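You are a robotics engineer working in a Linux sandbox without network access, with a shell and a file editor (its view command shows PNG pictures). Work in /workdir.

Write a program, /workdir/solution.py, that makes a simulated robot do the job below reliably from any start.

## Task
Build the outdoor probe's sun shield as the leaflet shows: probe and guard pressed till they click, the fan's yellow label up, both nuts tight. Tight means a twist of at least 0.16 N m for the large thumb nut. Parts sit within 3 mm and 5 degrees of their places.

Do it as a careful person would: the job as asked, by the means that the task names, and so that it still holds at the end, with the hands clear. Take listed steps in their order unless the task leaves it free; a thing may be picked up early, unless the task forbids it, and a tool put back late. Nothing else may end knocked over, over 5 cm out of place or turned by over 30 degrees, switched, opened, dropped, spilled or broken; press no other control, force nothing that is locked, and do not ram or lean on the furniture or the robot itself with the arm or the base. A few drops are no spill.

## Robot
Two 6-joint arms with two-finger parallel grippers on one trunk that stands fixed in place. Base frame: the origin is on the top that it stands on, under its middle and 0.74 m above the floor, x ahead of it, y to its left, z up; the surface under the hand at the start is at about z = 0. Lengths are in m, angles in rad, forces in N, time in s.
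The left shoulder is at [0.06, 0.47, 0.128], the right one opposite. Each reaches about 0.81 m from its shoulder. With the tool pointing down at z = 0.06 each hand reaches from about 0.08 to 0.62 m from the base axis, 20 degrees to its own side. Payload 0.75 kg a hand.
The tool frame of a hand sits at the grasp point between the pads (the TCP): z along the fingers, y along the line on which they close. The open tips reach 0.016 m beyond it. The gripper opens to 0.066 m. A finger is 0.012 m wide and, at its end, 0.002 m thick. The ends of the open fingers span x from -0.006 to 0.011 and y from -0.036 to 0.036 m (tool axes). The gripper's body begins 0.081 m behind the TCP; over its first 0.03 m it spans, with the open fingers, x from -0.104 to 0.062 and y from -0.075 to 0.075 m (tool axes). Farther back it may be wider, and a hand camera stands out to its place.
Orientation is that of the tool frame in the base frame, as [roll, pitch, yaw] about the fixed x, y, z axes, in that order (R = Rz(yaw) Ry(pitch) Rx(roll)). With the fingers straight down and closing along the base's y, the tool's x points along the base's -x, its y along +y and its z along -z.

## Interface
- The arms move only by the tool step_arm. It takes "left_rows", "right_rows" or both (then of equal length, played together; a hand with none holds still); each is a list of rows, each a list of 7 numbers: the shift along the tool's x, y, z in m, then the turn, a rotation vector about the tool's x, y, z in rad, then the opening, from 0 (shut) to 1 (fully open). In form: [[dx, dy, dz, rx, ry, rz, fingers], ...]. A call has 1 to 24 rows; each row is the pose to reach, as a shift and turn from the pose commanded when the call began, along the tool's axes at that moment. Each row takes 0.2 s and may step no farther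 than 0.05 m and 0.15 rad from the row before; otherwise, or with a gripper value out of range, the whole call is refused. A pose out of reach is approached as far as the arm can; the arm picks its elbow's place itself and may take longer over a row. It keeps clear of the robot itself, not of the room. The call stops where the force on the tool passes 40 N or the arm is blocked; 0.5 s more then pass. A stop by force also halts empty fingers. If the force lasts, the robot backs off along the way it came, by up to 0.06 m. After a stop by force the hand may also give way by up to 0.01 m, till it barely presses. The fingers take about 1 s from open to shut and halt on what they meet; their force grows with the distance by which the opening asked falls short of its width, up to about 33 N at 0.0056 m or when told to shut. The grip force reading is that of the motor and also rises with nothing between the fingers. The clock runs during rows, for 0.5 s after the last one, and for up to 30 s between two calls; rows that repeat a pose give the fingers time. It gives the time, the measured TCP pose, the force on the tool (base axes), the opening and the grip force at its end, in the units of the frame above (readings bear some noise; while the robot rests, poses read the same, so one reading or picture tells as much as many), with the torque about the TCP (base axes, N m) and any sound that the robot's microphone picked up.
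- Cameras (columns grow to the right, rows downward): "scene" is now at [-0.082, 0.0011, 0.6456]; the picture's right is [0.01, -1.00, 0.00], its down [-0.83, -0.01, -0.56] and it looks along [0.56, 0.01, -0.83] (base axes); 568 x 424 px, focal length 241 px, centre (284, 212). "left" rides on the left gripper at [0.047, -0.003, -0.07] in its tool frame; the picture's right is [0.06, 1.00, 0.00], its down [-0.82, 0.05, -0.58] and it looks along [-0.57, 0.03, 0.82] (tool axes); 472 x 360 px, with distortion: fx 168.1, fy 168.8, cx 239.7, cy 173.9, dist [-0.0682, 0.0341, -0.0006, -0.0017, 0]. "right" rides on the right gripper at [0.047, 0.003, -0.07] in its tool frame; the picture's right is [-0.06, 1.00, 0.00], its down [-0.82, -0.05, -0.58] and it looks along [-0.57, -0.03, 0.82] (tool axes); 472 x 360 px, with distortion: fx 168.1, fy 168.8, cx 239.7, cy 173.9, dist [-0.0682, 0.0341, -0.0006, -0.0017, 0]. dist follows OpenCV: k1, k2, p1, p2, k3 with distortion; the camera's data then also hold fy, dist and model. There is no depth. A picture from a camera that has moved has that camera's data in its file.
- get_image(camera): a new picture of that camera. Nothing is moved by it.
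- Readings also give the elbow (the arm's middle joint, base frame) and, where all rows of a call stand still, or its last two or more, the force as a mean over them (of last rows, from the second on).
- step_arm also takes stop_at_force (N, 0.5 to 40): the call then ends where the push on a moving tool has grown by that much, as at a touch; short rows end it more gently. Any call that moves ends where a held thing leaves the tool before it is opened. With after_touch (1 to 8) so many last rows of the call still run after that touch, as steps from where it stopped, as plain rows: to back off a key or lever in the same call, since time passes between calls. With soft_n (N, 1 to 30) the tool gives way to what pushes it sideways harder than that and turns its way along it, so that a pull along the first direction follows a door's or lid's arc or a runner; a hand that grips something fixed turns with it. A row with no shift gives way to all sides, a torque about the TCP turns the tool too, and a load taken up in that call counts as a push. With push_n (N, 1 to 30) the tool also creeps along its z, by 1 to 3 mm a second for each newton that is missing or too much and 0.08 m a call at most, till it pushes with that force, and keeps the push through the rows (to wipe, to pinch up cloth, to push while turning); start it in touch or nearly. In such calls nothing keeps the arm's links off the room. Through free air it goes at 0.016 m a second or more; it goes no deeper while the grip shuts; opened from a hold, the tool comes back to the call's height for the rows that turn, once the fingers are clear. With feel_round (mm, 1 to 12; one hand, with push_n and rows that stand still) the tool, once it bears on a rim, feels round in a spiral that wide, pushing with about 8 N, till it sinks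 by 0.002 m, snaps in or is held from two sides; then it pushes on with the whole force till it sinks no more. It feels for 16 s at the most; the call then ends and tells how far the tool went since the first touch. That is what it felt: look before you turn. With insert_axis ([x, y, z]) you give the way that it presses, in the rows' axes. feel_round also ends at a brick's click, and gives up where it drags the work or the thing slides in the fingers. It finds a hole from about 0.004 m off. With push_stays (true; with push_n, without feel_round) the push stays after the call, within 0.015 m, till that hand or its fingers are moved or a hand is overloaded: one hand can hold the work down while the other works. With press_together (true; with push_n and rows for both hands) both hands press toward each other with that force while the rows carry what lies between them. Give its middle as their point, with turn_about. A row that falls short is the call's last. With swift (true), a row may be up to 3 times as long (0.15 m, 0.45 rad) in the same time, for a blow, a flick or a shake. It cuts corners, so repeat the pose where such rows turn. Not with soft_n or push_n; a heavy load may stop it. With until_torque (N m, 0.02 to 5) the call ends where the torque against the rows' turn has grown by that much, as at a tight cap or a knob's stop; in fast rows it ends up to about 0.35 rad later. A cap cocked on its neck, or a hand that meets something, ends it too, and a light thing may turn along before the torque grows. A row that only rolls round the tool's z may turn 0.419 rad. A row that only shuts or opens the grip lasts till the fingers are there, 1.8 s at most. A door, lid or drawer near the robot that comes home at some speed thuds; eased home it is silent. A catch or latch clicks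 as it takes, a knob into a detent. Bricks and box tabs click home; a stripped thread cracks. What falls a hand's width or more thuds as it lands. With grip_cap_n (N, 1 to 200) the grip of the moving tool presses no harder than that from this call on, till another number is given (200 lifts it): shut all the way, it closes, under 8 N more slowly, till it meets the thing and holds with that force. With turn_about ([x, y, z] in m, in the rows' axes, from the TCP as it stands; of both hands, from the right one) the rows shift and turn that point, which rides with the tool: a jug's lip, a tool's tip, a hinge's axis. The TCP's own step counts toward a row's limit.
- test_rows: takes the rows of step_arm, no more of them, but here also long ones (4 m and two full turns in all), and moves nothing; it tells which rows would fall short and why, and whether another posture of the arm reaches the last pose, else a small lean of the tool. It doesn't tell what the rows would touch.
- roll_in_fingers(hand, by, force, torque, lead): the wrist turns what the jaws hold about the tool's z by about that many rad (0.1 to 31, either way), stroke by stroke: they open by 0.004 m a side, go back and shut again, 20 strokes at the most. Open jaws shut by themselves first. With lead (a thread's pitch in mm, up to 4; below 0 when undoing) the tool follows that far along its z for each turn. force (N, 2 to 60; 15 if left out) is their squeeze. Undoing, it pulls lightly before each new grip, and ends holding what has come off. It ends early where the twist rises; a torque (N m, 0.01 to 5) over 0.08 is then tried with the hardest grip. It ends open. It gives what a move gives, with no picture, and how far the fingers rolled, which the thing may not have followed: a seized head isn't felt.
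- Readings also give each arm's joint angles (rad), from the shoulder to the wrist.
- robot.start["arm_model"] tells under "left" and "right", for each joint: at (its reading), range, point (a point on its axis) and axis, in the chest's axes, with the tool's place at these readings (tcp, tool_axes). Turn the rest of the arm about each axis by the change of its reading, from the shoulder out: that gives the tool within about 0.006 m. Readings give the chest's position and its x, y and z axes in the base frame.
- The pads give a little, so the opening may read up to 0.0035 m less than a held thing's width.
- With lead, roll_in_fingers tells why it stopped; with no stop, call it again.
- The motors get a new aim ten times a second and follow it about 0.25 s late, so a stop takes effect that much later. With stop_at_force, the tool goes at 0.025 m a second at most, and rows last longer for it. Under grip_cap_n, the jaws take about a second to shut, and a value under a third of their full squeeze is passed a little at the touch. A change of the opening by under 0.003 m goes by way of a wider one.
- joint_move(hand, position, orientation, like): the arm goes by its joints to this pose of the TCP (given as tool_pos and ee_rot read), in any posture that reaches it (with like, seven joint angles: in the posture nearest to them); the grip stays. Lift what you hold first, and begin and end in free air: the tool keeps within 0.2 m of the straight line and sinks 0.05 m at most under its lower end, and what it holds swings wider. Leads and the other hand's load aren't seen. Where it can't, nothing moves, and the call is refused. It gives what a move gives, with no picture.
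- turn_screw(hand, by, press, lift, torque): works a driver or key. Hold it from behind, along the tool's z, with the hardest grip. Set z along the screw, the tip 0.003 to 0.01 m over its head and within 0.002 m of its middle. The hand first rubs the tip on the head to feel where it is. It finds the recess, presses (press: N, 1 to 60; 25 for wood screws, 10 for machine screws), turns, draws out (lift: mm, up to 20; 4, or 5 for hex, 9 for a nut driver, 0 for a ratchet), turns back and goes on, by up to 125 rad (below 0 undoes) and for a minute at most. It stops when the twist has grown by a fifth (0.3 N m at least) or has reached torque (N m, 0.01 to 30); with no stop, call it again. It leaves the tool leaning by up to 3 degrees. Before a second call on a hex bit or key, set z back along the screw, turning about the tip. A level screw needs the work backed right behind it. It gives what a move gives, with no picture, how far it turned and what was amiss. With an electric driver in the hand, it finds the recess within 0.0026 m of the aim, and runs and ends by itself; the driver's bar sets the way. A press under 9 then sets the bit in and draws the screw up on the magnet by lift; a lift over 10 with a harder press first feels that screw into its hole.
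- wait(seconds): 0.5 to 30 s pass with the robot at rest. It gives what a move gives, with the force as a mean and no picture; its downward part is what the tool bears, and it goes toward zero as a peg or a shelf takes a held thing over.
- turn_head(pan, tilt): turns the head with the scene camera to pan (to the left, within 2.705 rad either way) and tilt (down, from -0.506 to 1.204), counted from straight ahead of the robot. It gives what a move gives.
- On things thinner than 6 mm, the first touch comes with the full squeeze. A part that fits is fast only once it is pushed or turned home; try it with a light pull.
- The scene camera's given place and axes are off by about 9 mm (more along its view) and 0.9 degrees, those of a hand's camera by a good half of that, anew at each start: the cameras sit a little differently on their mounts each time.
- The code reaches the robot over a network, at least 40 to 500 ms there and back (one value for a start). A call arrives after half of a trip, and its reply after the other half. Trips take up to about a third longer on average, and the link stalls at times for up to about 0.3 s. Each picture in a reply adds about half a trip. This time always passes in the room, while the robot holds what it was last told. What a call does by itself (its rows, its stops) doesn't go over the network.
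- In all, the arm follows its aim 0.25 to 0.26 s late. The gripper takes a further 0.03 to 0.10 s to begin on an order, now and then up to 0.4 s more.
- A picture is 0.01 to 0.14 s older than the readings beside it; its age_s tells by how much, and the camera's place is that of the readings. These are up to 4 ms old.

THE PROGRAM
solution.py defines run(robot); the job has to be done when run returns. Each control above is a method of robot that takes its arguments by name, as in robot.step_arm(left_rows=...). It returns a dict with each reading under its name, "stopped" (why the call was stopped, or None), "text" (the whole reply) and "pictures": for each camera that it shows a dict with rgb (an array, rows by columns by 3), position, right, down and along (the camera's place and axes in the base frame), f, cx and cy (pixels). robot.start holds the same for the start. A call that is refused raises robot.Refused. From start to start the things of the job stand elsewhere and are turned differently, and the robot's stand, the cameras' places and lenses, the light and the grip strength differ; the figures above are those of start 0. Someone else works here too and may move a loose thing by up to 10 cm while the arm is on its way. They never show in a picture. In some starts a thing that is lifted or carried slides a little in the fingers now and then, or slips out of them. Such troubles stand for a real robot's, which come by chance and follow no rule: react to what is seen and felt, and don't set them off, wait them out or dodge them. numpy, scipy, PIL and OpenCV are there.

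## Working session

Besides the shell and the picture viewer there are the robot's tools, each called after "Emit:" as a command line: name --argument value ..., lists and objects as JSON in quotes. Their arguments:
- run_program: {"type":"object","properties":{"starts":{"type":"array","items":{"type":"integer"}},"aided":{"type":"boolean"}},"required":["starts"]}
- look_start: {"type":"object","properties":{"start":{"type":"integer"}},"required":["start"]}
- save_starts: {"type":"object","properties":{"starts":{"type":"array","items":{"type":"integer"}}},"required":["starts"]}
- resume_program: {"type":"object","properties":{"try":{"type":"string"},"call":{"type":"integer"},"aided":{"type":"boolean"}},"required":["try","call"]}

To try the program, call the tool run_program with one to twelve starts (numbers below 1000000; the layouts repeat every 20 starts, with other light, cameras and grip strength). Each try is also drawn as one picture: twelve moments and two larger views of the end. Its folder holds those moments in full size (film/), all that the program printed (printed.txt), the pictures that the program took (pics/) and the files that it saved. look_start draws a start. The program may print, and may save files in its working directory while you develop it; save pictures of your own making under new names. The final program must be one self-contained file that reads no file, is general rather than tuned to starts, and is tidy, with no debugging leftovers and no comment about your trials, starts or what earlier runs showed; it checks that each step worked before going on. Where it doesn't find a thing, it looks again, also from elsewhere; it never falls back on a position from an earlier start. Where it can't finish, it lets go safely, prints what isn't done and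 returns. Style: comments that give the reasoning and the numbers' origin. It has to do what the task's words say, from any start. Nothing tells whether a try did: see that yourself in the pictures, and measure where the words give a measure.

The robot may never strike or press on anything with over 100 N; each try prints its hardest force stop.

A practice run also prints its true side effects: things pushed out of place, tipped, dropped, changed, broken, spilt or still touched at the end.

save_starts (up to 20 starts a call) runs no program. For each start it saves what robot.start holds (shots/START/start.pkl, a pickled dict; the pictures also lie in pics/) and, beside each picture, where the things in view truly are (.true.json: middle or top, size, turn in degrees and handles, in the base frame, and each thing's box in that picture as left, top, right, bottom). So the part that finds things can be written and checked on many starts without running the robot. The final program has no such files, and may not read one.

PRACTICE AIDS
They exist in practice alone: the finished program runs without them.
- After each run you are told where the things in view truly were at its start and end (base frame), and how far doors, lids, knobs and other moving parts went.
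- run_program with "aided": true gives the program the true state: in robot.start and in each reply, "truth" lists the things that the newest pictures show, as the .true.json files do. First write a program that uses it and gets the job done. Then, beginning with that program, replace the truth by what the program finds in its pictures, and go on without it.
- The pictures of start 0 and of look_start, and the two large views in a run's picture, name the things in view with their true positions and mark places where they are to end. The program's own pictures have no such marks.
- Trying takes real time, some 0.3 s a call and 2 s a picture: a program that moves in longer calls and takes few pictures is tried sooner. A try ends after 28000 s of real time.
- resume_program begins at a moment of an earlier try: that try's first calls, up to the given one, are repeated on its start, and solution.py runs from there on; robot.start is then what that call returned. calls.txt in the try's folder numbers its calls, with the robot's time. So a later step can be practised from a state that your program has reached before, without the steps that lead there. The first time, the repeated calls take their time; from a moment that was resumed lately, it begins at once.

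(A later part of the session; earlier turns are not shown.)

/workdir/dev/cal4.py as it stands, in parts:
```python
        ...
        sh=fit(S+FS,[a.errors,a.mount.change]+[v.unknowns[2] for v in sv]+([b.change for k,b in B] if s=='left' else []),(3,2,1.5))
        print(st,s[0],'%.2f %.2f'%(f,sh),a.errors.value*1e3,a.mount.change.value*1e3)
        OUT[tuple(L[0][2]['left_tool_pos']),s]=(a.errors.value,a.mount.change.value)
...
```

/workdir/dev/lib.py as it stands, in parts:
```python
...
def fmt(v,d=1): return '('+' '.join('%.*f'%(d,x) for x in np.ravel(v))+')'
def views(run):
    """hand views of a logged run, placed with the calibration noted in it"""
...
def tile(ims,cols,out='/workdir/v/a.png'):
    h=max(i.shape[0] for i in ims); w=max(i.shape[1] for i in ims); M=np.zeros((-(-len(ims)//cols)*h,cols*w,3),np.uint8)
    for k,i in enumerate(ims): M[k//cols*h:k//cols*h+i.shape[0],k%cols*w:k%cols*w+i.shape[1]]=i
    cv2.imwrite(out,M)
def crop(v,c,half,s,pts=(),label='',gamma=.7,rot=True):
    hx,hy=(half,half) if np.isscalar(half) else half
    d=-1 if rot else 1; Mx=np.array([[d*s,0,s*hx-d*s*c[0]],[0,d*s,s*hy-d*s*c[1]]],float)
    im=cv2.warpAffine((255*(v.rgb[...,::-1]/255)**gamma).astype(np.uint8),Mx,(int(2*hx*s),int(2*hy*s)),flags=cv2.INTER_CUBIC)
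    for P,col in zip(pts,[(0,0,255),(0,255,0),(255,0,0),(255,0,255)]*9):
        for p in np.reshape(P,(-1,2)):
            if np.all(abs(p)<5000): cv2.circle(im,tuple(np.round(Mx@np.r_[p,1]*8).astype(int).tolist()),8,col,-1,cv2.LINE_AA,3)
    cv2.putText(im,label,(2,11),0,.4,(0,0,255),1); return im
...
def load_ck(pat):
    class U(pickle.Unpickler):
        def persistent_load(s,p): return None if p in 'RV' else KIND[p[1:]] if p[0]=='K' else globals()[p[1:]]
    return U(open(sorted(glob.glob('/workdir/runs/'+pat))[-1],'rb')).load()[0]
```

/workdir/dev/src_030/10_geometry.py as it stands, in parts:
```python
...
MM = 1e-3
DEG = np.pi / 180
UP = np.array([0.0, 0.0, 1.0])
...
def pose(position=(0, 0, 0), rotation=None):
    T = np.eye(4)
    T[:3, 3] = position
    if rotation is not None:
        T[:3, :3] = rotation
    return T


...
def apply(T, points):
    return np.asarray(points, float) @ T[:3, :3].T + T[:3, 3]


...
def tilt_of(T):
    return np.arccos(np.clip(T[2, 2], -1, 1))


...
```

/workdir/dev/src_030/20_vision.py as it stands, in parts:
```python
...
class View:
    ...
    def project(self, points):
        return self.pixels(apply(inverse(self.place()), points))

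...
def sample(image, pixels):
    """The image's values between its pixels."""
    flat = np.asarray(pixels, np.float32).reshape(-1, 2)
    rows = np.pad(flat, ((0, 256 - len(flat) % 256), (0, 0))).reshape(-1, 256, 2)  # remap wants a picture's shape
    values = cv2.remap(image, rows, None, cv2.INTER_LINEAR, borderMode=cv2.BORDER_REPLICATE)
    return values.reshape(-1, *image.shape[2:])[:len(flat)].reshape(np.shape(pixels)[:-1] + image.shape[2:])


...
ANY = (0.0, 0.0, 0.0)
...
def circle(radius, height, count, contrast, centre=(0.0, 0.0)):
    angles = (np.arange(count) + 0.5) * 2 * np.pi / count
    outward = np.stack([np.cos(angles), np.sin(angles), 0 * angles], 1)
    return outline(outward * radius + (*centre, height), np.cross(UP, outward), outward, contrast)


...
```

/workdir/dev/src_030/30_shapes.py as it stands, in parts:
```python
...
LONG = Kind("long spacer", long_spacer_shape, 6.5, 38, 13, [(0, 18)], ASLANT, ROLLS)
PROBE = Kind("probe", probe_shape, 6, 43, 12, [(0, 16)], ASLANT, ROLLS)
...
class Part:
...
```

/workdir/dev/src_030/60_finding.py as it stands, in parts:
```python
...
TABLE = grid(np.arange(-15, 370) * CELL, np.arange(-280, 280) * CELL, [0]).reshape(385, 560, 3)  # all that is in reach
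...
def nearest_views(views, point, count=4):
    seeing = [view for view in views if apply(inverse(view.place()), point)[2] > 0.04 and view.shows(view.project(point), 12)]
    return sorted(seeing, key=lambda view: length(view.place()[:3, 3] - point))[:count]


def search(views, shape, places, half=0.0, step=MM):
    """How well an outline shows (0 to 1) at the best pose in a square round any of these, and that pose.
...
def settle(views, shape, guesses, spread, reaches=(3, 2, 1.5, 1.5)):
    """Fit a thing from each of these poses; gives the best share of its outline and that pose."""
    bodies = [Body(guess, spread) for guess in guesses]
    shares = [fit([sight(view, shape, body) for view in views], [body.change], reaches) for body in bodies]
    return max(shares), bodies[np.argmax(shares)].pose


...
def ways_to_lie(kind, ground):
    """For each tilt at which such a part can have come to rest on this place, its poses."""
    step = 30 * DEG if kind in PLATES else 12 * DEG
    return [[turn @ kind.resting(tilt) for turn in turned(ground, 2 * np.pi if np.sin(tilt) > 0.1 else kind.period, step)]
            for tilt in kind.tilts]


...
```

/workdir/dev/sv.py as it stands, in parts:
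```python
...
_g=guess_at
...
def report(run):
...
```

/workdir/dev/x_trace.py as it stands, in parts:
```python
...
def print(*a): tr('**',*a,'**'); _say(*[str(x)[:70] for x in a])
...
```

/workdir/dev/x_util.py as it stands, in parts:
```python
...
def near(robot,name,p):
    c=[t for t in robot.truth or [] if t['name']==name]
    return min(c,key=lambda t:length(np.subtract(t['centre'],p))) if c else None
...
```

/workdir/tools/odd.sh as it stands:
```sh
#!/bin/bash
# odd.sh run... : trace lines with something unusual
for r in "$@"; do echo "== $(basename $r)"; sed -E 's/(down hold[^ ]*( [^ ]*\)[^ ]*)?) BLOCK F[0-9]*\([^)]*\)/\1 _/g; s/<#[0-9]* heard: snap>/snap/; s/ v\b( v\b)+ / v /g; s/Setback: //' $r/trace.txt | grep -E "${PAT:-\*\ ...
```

```bash
cd /workdir; sed -i 's/s\/Setback: \/\//s\/Setback: \/\/; s\/stopped in row \/r\/g; s\/ \\((left|right) hand\\): the held thing left the tool[^>]*\/ LEFT\/g/' tools/odd.sh; W=520 tools/odd.sh runs/030_start154 runs/030_start158
```

```text
== 030_start154
0 probe #45 stk87 [L30#48 loc85 v o10.5] <#57 r3 LEFT> ** the probe has slipped out of the fingers **
0 probe #60 AGAIN#60 anc1 stk84 stk81 stk84 SEEK probe 0.56 (172 0 6)t90 true(209.7 132.8 16.0)T90 [R30#104 loc50t90 EXAM#107 SEEK probe 0.40 NONE true(209.7 132.8 16.0)T90 ** the probe is not as it was **
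0 probe #114 AGAIN#114 stk83 stk80 stk82 SEEK probe 0.48 (360 108 41)t0 true(21.7 24.9 -19.0)T90 [L42#158 loc31 EXAM#160 SEEK probe 0.55 (334 11 22)t0 true(44.4 124.8 0.5)T90 ** the probe is not as it was **
0 probe #168 [L42#168 loc53 v(-0.0 -2.2 -0.1) EXAM#177 SEEK probe 0.70 (357 17 6)t90 true(21.0 119.2 16.0)T90 ** the fingers do not get hold of the probe **
0 probe #185 [R30e#185 loc32t90 v EXAM#195 SEEK probe 0.61 (350 19 5)t101 true(27.5 116.9 17.4)T90 ** the fingers do not get hold of the probe **
0 probe #203 [L10#203 loc47t101 BLOCK F29(3.6 -0.9 55.1) <#210 r3 (left hand): the force on the tool passed its limit at 42 N > EXAM#210 anc0 SEEK probe 0.66 (351 20 6)t90 true(30.5 112.0 16.0)T90 ** the fingers do not get hold of the probe **
0 probe #218 [R30e#218 loc26t90 EXAM#221 ** the probe is not as it was **
0 probe #229 AGAIN#229 stk82 stk82 stk83 SEEK probe 0.72 (351 20 6)t90 true(30.3 112.1 16.0)T90 SEEK short 0.59 (174 -10 6)t90 true(6.9 4.8 1.5)T0 [L-30#273 loc42t90 v o11.2] down hold51 v(-1.9 0.6 -2.0) @(260 -78 27) [L30#288 loc58 v o11.1] hold47/63(-5 -1 5)t25 stk58 BLOCK F8(0.4 -3.6 5.6) BLOCK F8(0.4 -3.6 12.6) ** the probe does not go on ** down hold45/61(0 -0 -2) BLOCK F8(2.1 0.8 2.7) @(161 -72 22)
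0 probe #311 stk84(5 -7 0) [L30#313 loc56 v o10.9] hold52/68(-2 0 5)t17 stk62 v(1.2 -5.3 0.0) BLOCK F14(0.7 -3.8 5.0) ** the probe does not go on ** down hold37/64t3 v(-1.3 0.2 -0.5) @(160 -69 22)
0 probe #338 stk84 [L30#340 loc58 v o11.1] hold55(-2 0 5)t14 stk60 v BLOCK F8(-0.0 -0.5 4.7) ** the probe does not go on ** down hold50t4 v(2.0 1.0 0.2) @(262 49 22) ** Not done: the probe is not on, the probe guard is not on, the louvre ring is not on, the short spacer is not on, the short spacer is not on, the louvre ring is not on, the short spacer is not on, the short spacer is not on, the louvre ring is not on, the short spacer is not on, the short spacer is not on, the fan deck is not on, the fan is not on, t
== 030_start158
2 louvre ri #168 [L0#168 loc81 loc100 ** the louvre ring is turned otherwise than it seemed **
14 long spac #501 [L30#501 loc5(-1 -5 0)t90 EXAM#503 SEEK long  0.56 (543 265 7)t90 true(-122.2 -154.7 105.5)T0 ** the long spacer is not as it was **
14 long spac #510 [L-40e#510 loc50t90 v(0.2 -1.7 0.5) EXAM#519 SEEK long  0.00 NONE true(-122.5 -150.7 105.5)T0 ** the fingers do not get hold of the long spacer **
14 long spac #523 AGAIN#523 stk76 stk86 stk83 SEEK long  0.56 (408 -139 15)t96 true(239.9 -41.7 4.0)T0 ** no hand can take the long spacer **
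14 long spac #567 AGAIN#567 stk79 stk84 stk82 SEEK long  0.53 (383 69 100)t90 true(38.1 41.4 11.9)T0 [L0#609 loc39(0 -3 -0)t90 EXAM#611 SEEK long  0.53 (445 111 113)t0 true(-24.3 -1.4 -0.6)T0 ** the long spacer is not as it was **
14 long spac #619 [L30#619 loc24 EXAM#622 SEEK long  0.61 (383 66 100)t90 true(38.1 43.7 11.9)T0 ** the long spacer is not as it was **
14 long spac #629 [L10#629 loc28t90 EXAM#631 SEEK long  0.55 (420 107 100)t90 true(0.8 3.3 11.9)T0 ** the long spacer is not as it was **
14 long spac #639 [L10#639 loc33(-0 -2 -0)t90 BLOCK F13(2.1 7.6 16.9) EXAM#645 SEEK long  0.51 (355 68 100)t90 true(67.0 41.7 11.9)T0 ** the fingers do not get hold of the long spacer **
14 long spac #652 stk79 [L20e#654 loc33(0 -2 -0)t90 v(0.8 -1.1 0.7) EXAM#666 SEEK long  0.56 (423 122 100)t90 true(-5.7 -17.4 11.9)T0 ** the fingers do not get hold of the long spacer **
14 long spac #674 stk79(-4 -2 0) [L30#676 loc30(-2 -4 0)t90 EXAM#678 SEEK long  0.63 (375 63 100)t90 true(42.2 41.5 11.9)T0 ** the long spacer is not as it was **
14 long spac #685 [L0#685 loc28t90 EXAM#687 SEEK long  0.53 (346 125 100)t90 true(71.2 -19.6 11.9)T0 ** the long spacer is not as it was ** ** Not done: the long spacer is not on, the roof is not on, the thumb nut is not on, the thumb nut is not on, the nuts are not both tight ** ** sim 1612 s, 694 calls ** ** real 2437 s cpu 492 s **
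```

```bash
cd /workdir; W=620 tools/odd.sh runs/030_start1{61,62,51,53}; grep -A1 "has slipped" runs/030_start162/trace.txt | tail -1 | cut -c1-400
```

```text
== 030_start161
10 short spa #318 [R20#318 loc80 v EXAM#327 SEEK short 0.78 (520 -234 8)t0 true(1.4 4.3 0.1)T0 ** the fingers do not get hold of the short spacer **
    pull_tight #721 stk67 at_nut78 v r2/2 p6 r29/23 r30/21 r30/22 r17/17 r19/15 r3/0 r13/8 r33/27 r39/33 p0 True TRUE(0.7 0.9 -0.0)T0 ** The sun shield is built. ** ** sim 1541 s, 743 calls ** ** real 2667 s cpu 103 s **
== 030_start162
4 short spa #142 [L30#142 loc2 EXAM#144 SEEK short 1.04 (217 147 8)t0 true(1.4 -5.9 -0.1)T0 ** the short spacer is not as it was **
11 fan deck #349 [L0#349 loc85 loc87 v o44.2] hold70 v BLOCK F8(-0.0 -0.1 6.3) p3 wig-0.6 BLOCK F10(0.6 0.2 5.6) p3 wig0.1 BLOCK F14(0.6 0.1 5.5) p3 wig0.1 BLOCK F12(0.4 -0.1 5.6) p3 wig-0.0 BLOCK F12(0.3 -0.0 5.7) ** the fan deck does not go home ** down hold89 v @(160 89 12)
14 long spac #461 [L36#461 loc54 EXAM#463 SEEK long  0.72 (293 -163 26)t2 true(-0.4 -5.8 -2.1)T0 ** the long spacer is not as it was **
17 thumb nut #651 [R30#651 loc94 v o23.0] down <#659 r8 LEFT> ** the thumb nut has slipped out of the fingers **
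    pull_tight #810 stk72 at_nut83 v r7/-1 p6 r24/14 r13/9 r17/11 r6/1 r30/20 r42/26 p0 True TRUE(-0.1 -0.0 -0.0)T0 ** The sun shield is built. ** ** sim 1818 s, 829 calls ** ** real 3317 s cpu 169 s **
== 030_start151
11 fan deck #331 [L0#331 loc100 loc100 v o44.0] hold81 v BLOCK F10(0.3 0.5 7.3) p3 wig0.0 BLOCK F5(1.0 0.4 7.3) p3 wig-0.0 BLOCK F7(0.7 0.4 7.3) p3 wig-0.0 BLOCK F6(-0.1 0.3 7.3) p3 wig-0.0 BLOCK F8(-0.2 0.4 7.3) ** the fan deck does not go home ** down hold94 v @(140 110 12)
17 thumb nut #588 [R30#588 loc86 BLOCK F12(1.2 -0.5 3.8) EXAM#596 SEEK thumb 0.84 (336 -122 12)t0 true(5.5 269.3 129.2)T0 ** the fingers do not get hold of the thumb nut **
    pull_tight #718 stk92 at_nut92 v r6/-1 p6 r40/31 r42/33 p0 True TRUE(0.5 0.1 -0.0)T0 ** The sun shield is built. ** ** sim 1398 s, 737 calls ** ** real 2613 s cpu 107 s **
== 030_start153
1 probe gua #68 [R30#68 loc8 EXAM#71 SEEK probe 0.97 (347 -235 18)t0 true(7.8 2.0 0.4)T0 ** the probe guard is not as it was **
    run_down #589 stk94 at_nut98 v S1 S1 S0 <#609 r3 LEFT> S1@-2.4 True TRUE(0.4 0.7 0.8)T0
    pull_tight #909 anc1 stk77 at_nut88 v r7/0 p6 r20/16 r15/10 r9/-1 r9/6 r36/32 r46/40 p0 True TRUE(0.2 0.2 -0.0)T0 ** The sun shield is built. ** ** sim 2052 s, 931 calls ** ** real 3830 s cpu 128 s **
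17 thumb nut #662 AGAIN#662 anc1 stk67 stk79 stk73 SEEK thumb 0.81 (242 -143 12)t0 true(-0.6 -4.6 0.0)T0 [R30#706 loc96 v o24.0] down hold92/100(1 -0 -2) BLOCK F7(1.3 -0.8 0.7) @(181 41 7) [L0#725 loc98 v o24.0] hold81 stk64 tip62 v v v |#745 stk75 sit92 ok TRUE(0.6 0.1 0.0)T0
```

```bash
cd /workdir; for r in runs/030* runs/028*; do grep "^11 fan" $r/trace.txt | tail -1 | sed 's/.*\] hold/hold/; s/p3 //g' | cut -c1-200 | sed "s/^/${r: -3} /"; done; python - <<'E'
exec(open('/workdir/dev/lib.py').read())
I=[]
for run,a,b_ in (('030_start162',349,395),('030_start151',331,377)):
  V=[v for v in views(run) if a-3<v.n<b_+25 and v.tag in('start_on','look_at_stack')][:3]
  print([(v.n,v.tag) for v in V]); I+=[crop(v,(236,180),(200,150),.9,label=str(v.n)) for v in V]
tile(I,3)
E
```

```text
149 hold71 v v BLOCK F12(0.5 -0.5 5.6) wig-5.1 v v |#399 stk90 sit100 ok TRUE(1.0 -0.0 0.4)T0y0
150 hold73 v v BLOCK F8(-0.4 0.3 6.2) wig-6.7 v(-1.5 0.8 -0.5) v |#422 stk97 sit99 ok TRUE(0.0 -0.0 0.4)T0y0
151 hold80 v v v v(1.4 0.4 0.5) |#391 stk75 sit95 ok TRUE(1.0 -0.0 0.4)T0y1
152 hold68 v v v v |#431 stk95 sit97 ok TRUE(0.0 -0.0 0.4)T0y0
153 hold65 v(-0.3 -0.2 -3.3) v v v |#419 stk87 sit94 ok TRUE(0.0 0.0 0.4)T0y1
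156 hold69 v v v v |#394 stk89 sit96 ok TRUE(-0.0 -0.0 0.4)T0y0
158 hold58 v v v v |#415 stk89 sit91 ok TRUE(0.0 -1.0 0.4)T0y0
161 hold65 v(-0.3 -1.2 0.3) v v v |#394 stk86 sit96 ok TRUE(1.0 -1.0 0.4)T0y0
162 hold65 v v v v |#411 stk78 sit96 ok TRUE(1.0 -1.0 0.4)T0y0
120 hold68 v v BLOCK F13(0.6 -0.1 6.4) wig-0.1 BLOCK F9(0.6 0.0 6.3) wig-0.1 BLOCK F13(0.6 -0.0 6.2) wig0.0 BLOCK F10(0.5 0.0 6.3) wig-6.1 v v |#376 stk85 sit97 ok TRUE(1.0 -1.0 0.4)T0y0
123 11 fan deck #496 SURVEY#532 7/7 stk14(-6 9 0) ** Setback: no fan deck is found that a hand can take ** ** CRASH Setback('too many setbacks') [('run', 1895), ('build', 1787), ('persist', 1783)] ** ** r
125 hold68 v v BLOCK F9(1.0 0.4 5.7) wig-8.7 v(-1.2 0.6 -3.0) v |#341 stk96 sit99 ok TRUE(-0.0 0.0 0.4)T0y1
127 hold74 v v BLOCK F10(0.1 0.5 3.8) wig-7.3 v(-2.1 0.5 -3.6) v |#401 stk85 sit97 ok TRUE(-0.0 -1.0 0.4)T0y0
128 hold76 v v BLOCK F10(0.7 -0.3 7.2) wig-7.2 v(-1.3 -0.2 -0.0) v |#540 stk91 sit96 ok TRUE(0.0 -1.0 0.4)T0y0
[(348, 'look_at_stack'), (358, 'start_on'), (389, 'look_at_stack')]
[(330, 'look_at_stack'), (340, 'start_on'), (370, 'look_at_stack')]
```

View /workdir/v/a.png

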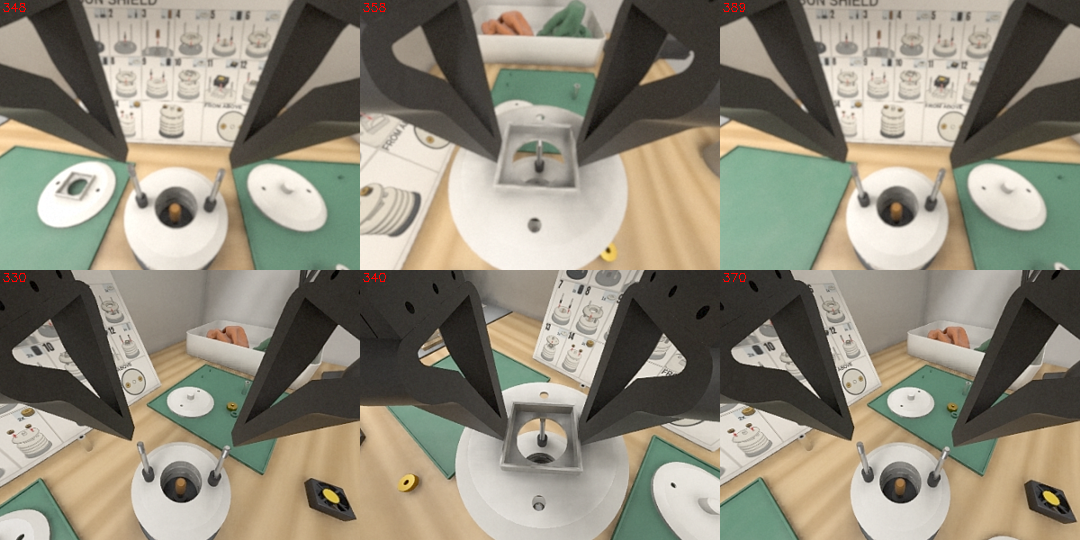

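```bash
cd /workdir
head -1 runs/030_start158/trace.txt; sed -n 2p runs/030_start158/trace.txt; grep "^13\|^14" runs/030_start158/trace.txt | head -2 | cut -c1-200; grep -n AGAIN runs/030_start158/trace.txt | head -1 | cut -c1-300;  python - <<'E'
exec(open('/workdir/dev/lib.py').read())
V=[v for v in views('030_start154') if 60<v.n<105]; p=np.array([.380,.133,.022])
I=[crop(v,v.project(p),50,2.5,label=str(v.n)) for v in nearest_views(V,p,4)]
V=[v for v in views('030_start158') if v.n<45]; p=np.array([.648,-.181,.019])
I+=[crop(v,v.project(p),50,2.5,label=str(v.n)) for v in nearest_views(V,p,4)]
tile(I,4)
b=load_ck('030_start158/ck_*_45_0.pkl'); print([(p.kind.name,fmt(p.position*1e3,0)) for p in b.room.loose if p.kind is LONG],[p.kind.name for p in b.room.lost], b.open_table[324+15,280-90], TABLE[:,190][b.open_table[:,190]].max(0))
E
```

```text
0 probe #0 anc1 anc0 SURVEY#44 17/18
13 long spac #460 [R30#460 loc85 v o11.7] down hold89 v @(180 20 19) [L30#474 loc66 v o11.4] hold89 stk86 tip71 v v BLOCK F13(1.6 0.6 5.6) p3 wig-6.4 v v |#498 stk80 sit79 ok TRUE(-1.0 -0.3 -0.6)T0
14 long spac #501 [L30#501 loc5(-1 -5 0)t90 EXAM#503 SEEK long  0.56 (543 265 7)t90 true(-122.2 -154.7 105.5)T0 ** Setback: the long spacer is not as it was **
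3:0 probe #45 AGAIN#45 stk75 stk78 stk74 SEEK long  0.66 (431 302 25)t90 true(148.2 -468.3 -6.5)T0 [R30#88 loc83 v o10.5] down hold90 v @(180 20 22) [L30#104 loc85 v o10.5] hold87 stk66 v BLOCK F10(0.4 -0.0 2.6) v p6 <#123 heard: snap> p9 p0 |#126 stk82 ok TRUE(0.0 -0.0 -0.0)T2
[('long spacer', '(579 -176 0)')] ['long spacer'] True [  0.7  -0.2   0.0]
```

View /workdir/v/a.png

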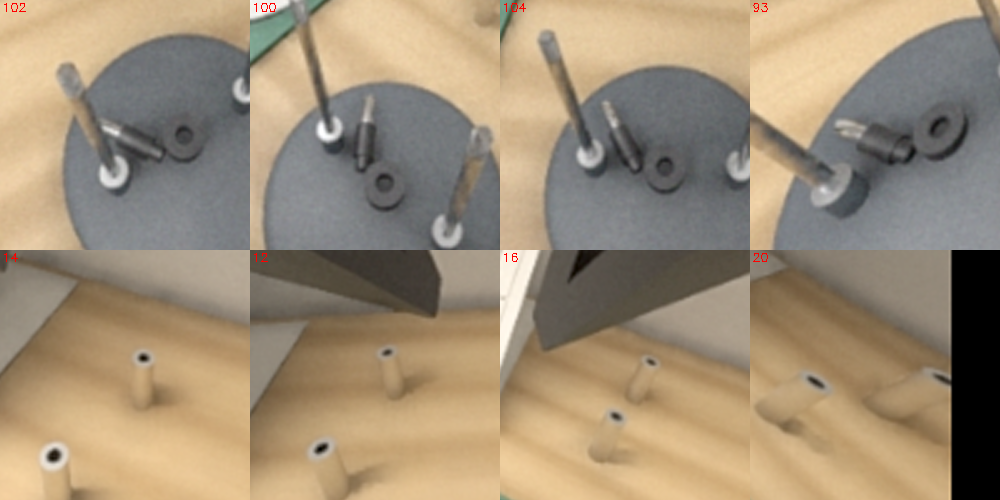

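```bash
cd /workdir; export OMP_NUM_THREADS=1; python - <<'E'
exec(open('/workdir/dev/sv.py').read())
V=[v for v in views('030_start154') if 60<v.n<105]; p=np.array([.378,.133,.022]); near=nearest_views(V,p,4)
for z in (12,14,16,18):
    s,pl=_g(near,PROBE,ways_to_lie(PROBE,pose((*p[:2],z*MM)))[1],.01); sh,q=settle(near,probe_shape,[pl],[.005]*3+[.2]*3); print(z,'%.2f %.2f'%(s,sh),fmt(Part(PROBE,q).middle*1e3),tilt_of(q)/DEG,_g(near,PROBE,[q],0)[0], fmt(sample(near[0].rgb,near[0].project(apply(q,UP*.014))),0), fmt(sample(near[0].rgb,near[0].project(p+(.0,-.06,-.01))),0))
b=load_ck('030_start154/ck_*_60_0.pkl')
for r in (62,63,64,65):
  print(r,[ '%d:%.2f'%(z,search(near,lambda e:circle(r*MM,z*MM,80,ANY),[b.room.stack.pose],.002)[0]) for z in (10,12,14,16)])
b,scene,V,T=report('030_start158')
for g in G:
    if g[2] is LONG: print('%.2f'%g[0],fmt(g[1][:3,3]*1e3,0))
print(fmt(b.right.errors.value*1e3,0),fmt(b.right.mount.change.value*1e3,0),fmt(b.left.errors.value*1e3,0))
E
```

```text
12 0.54 0.67 (374.1 134.6 22.0) 95.4769259632239 0.5835542551848244 (79 78 77) (70 72 76)
14 0.57 0.67 (374.1 134.6 22.0) 95.54155176117156 0.5831361087118516 (79 78 77) (70 72 76)
16 0.54 0.67 (374.0 134.6 22.0) 95.66754201110545 0.5837738509888604 (79 78 77) (70 72 76)
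18 0.60 0.67 (374.0 134.6 22.1) 95.78340427590625 0.5825819653333097 (79 78 77) (70 72 76)
62 ['10:0.40', '12:0.44', '14:0.48', '16:0.53']
63 ['10:0.48', '12:0.52', '14:0.57', '16:0.63']
64 ['10:0.56', '12:0.63', '14:0.67', '16:0.66']
65 ['10:0.67', '12:0.68', '14:0.66', '16:0.61']
158 21s 17 18 2 err 1.8 yaw 80 louvre ring low short spacer 0.65 false short spacer 0.45 (321 -120) ['long spacer(648 -191 0)(-68 15 0)'] []
0.39 (648 -192 0)
0.73 (579 -176 0)
0.14 (448 -273 5)
0.09 (318 -279 5)
0.16 (449 -231 5)
(20 7 -7 -101 10 46 -2 -1 2 -6 -0 3) (2 -1 -2 1 -8 10) (-4 -7 11 -18 -47 -28 -0 -4 -0 5 -3 -1)
```

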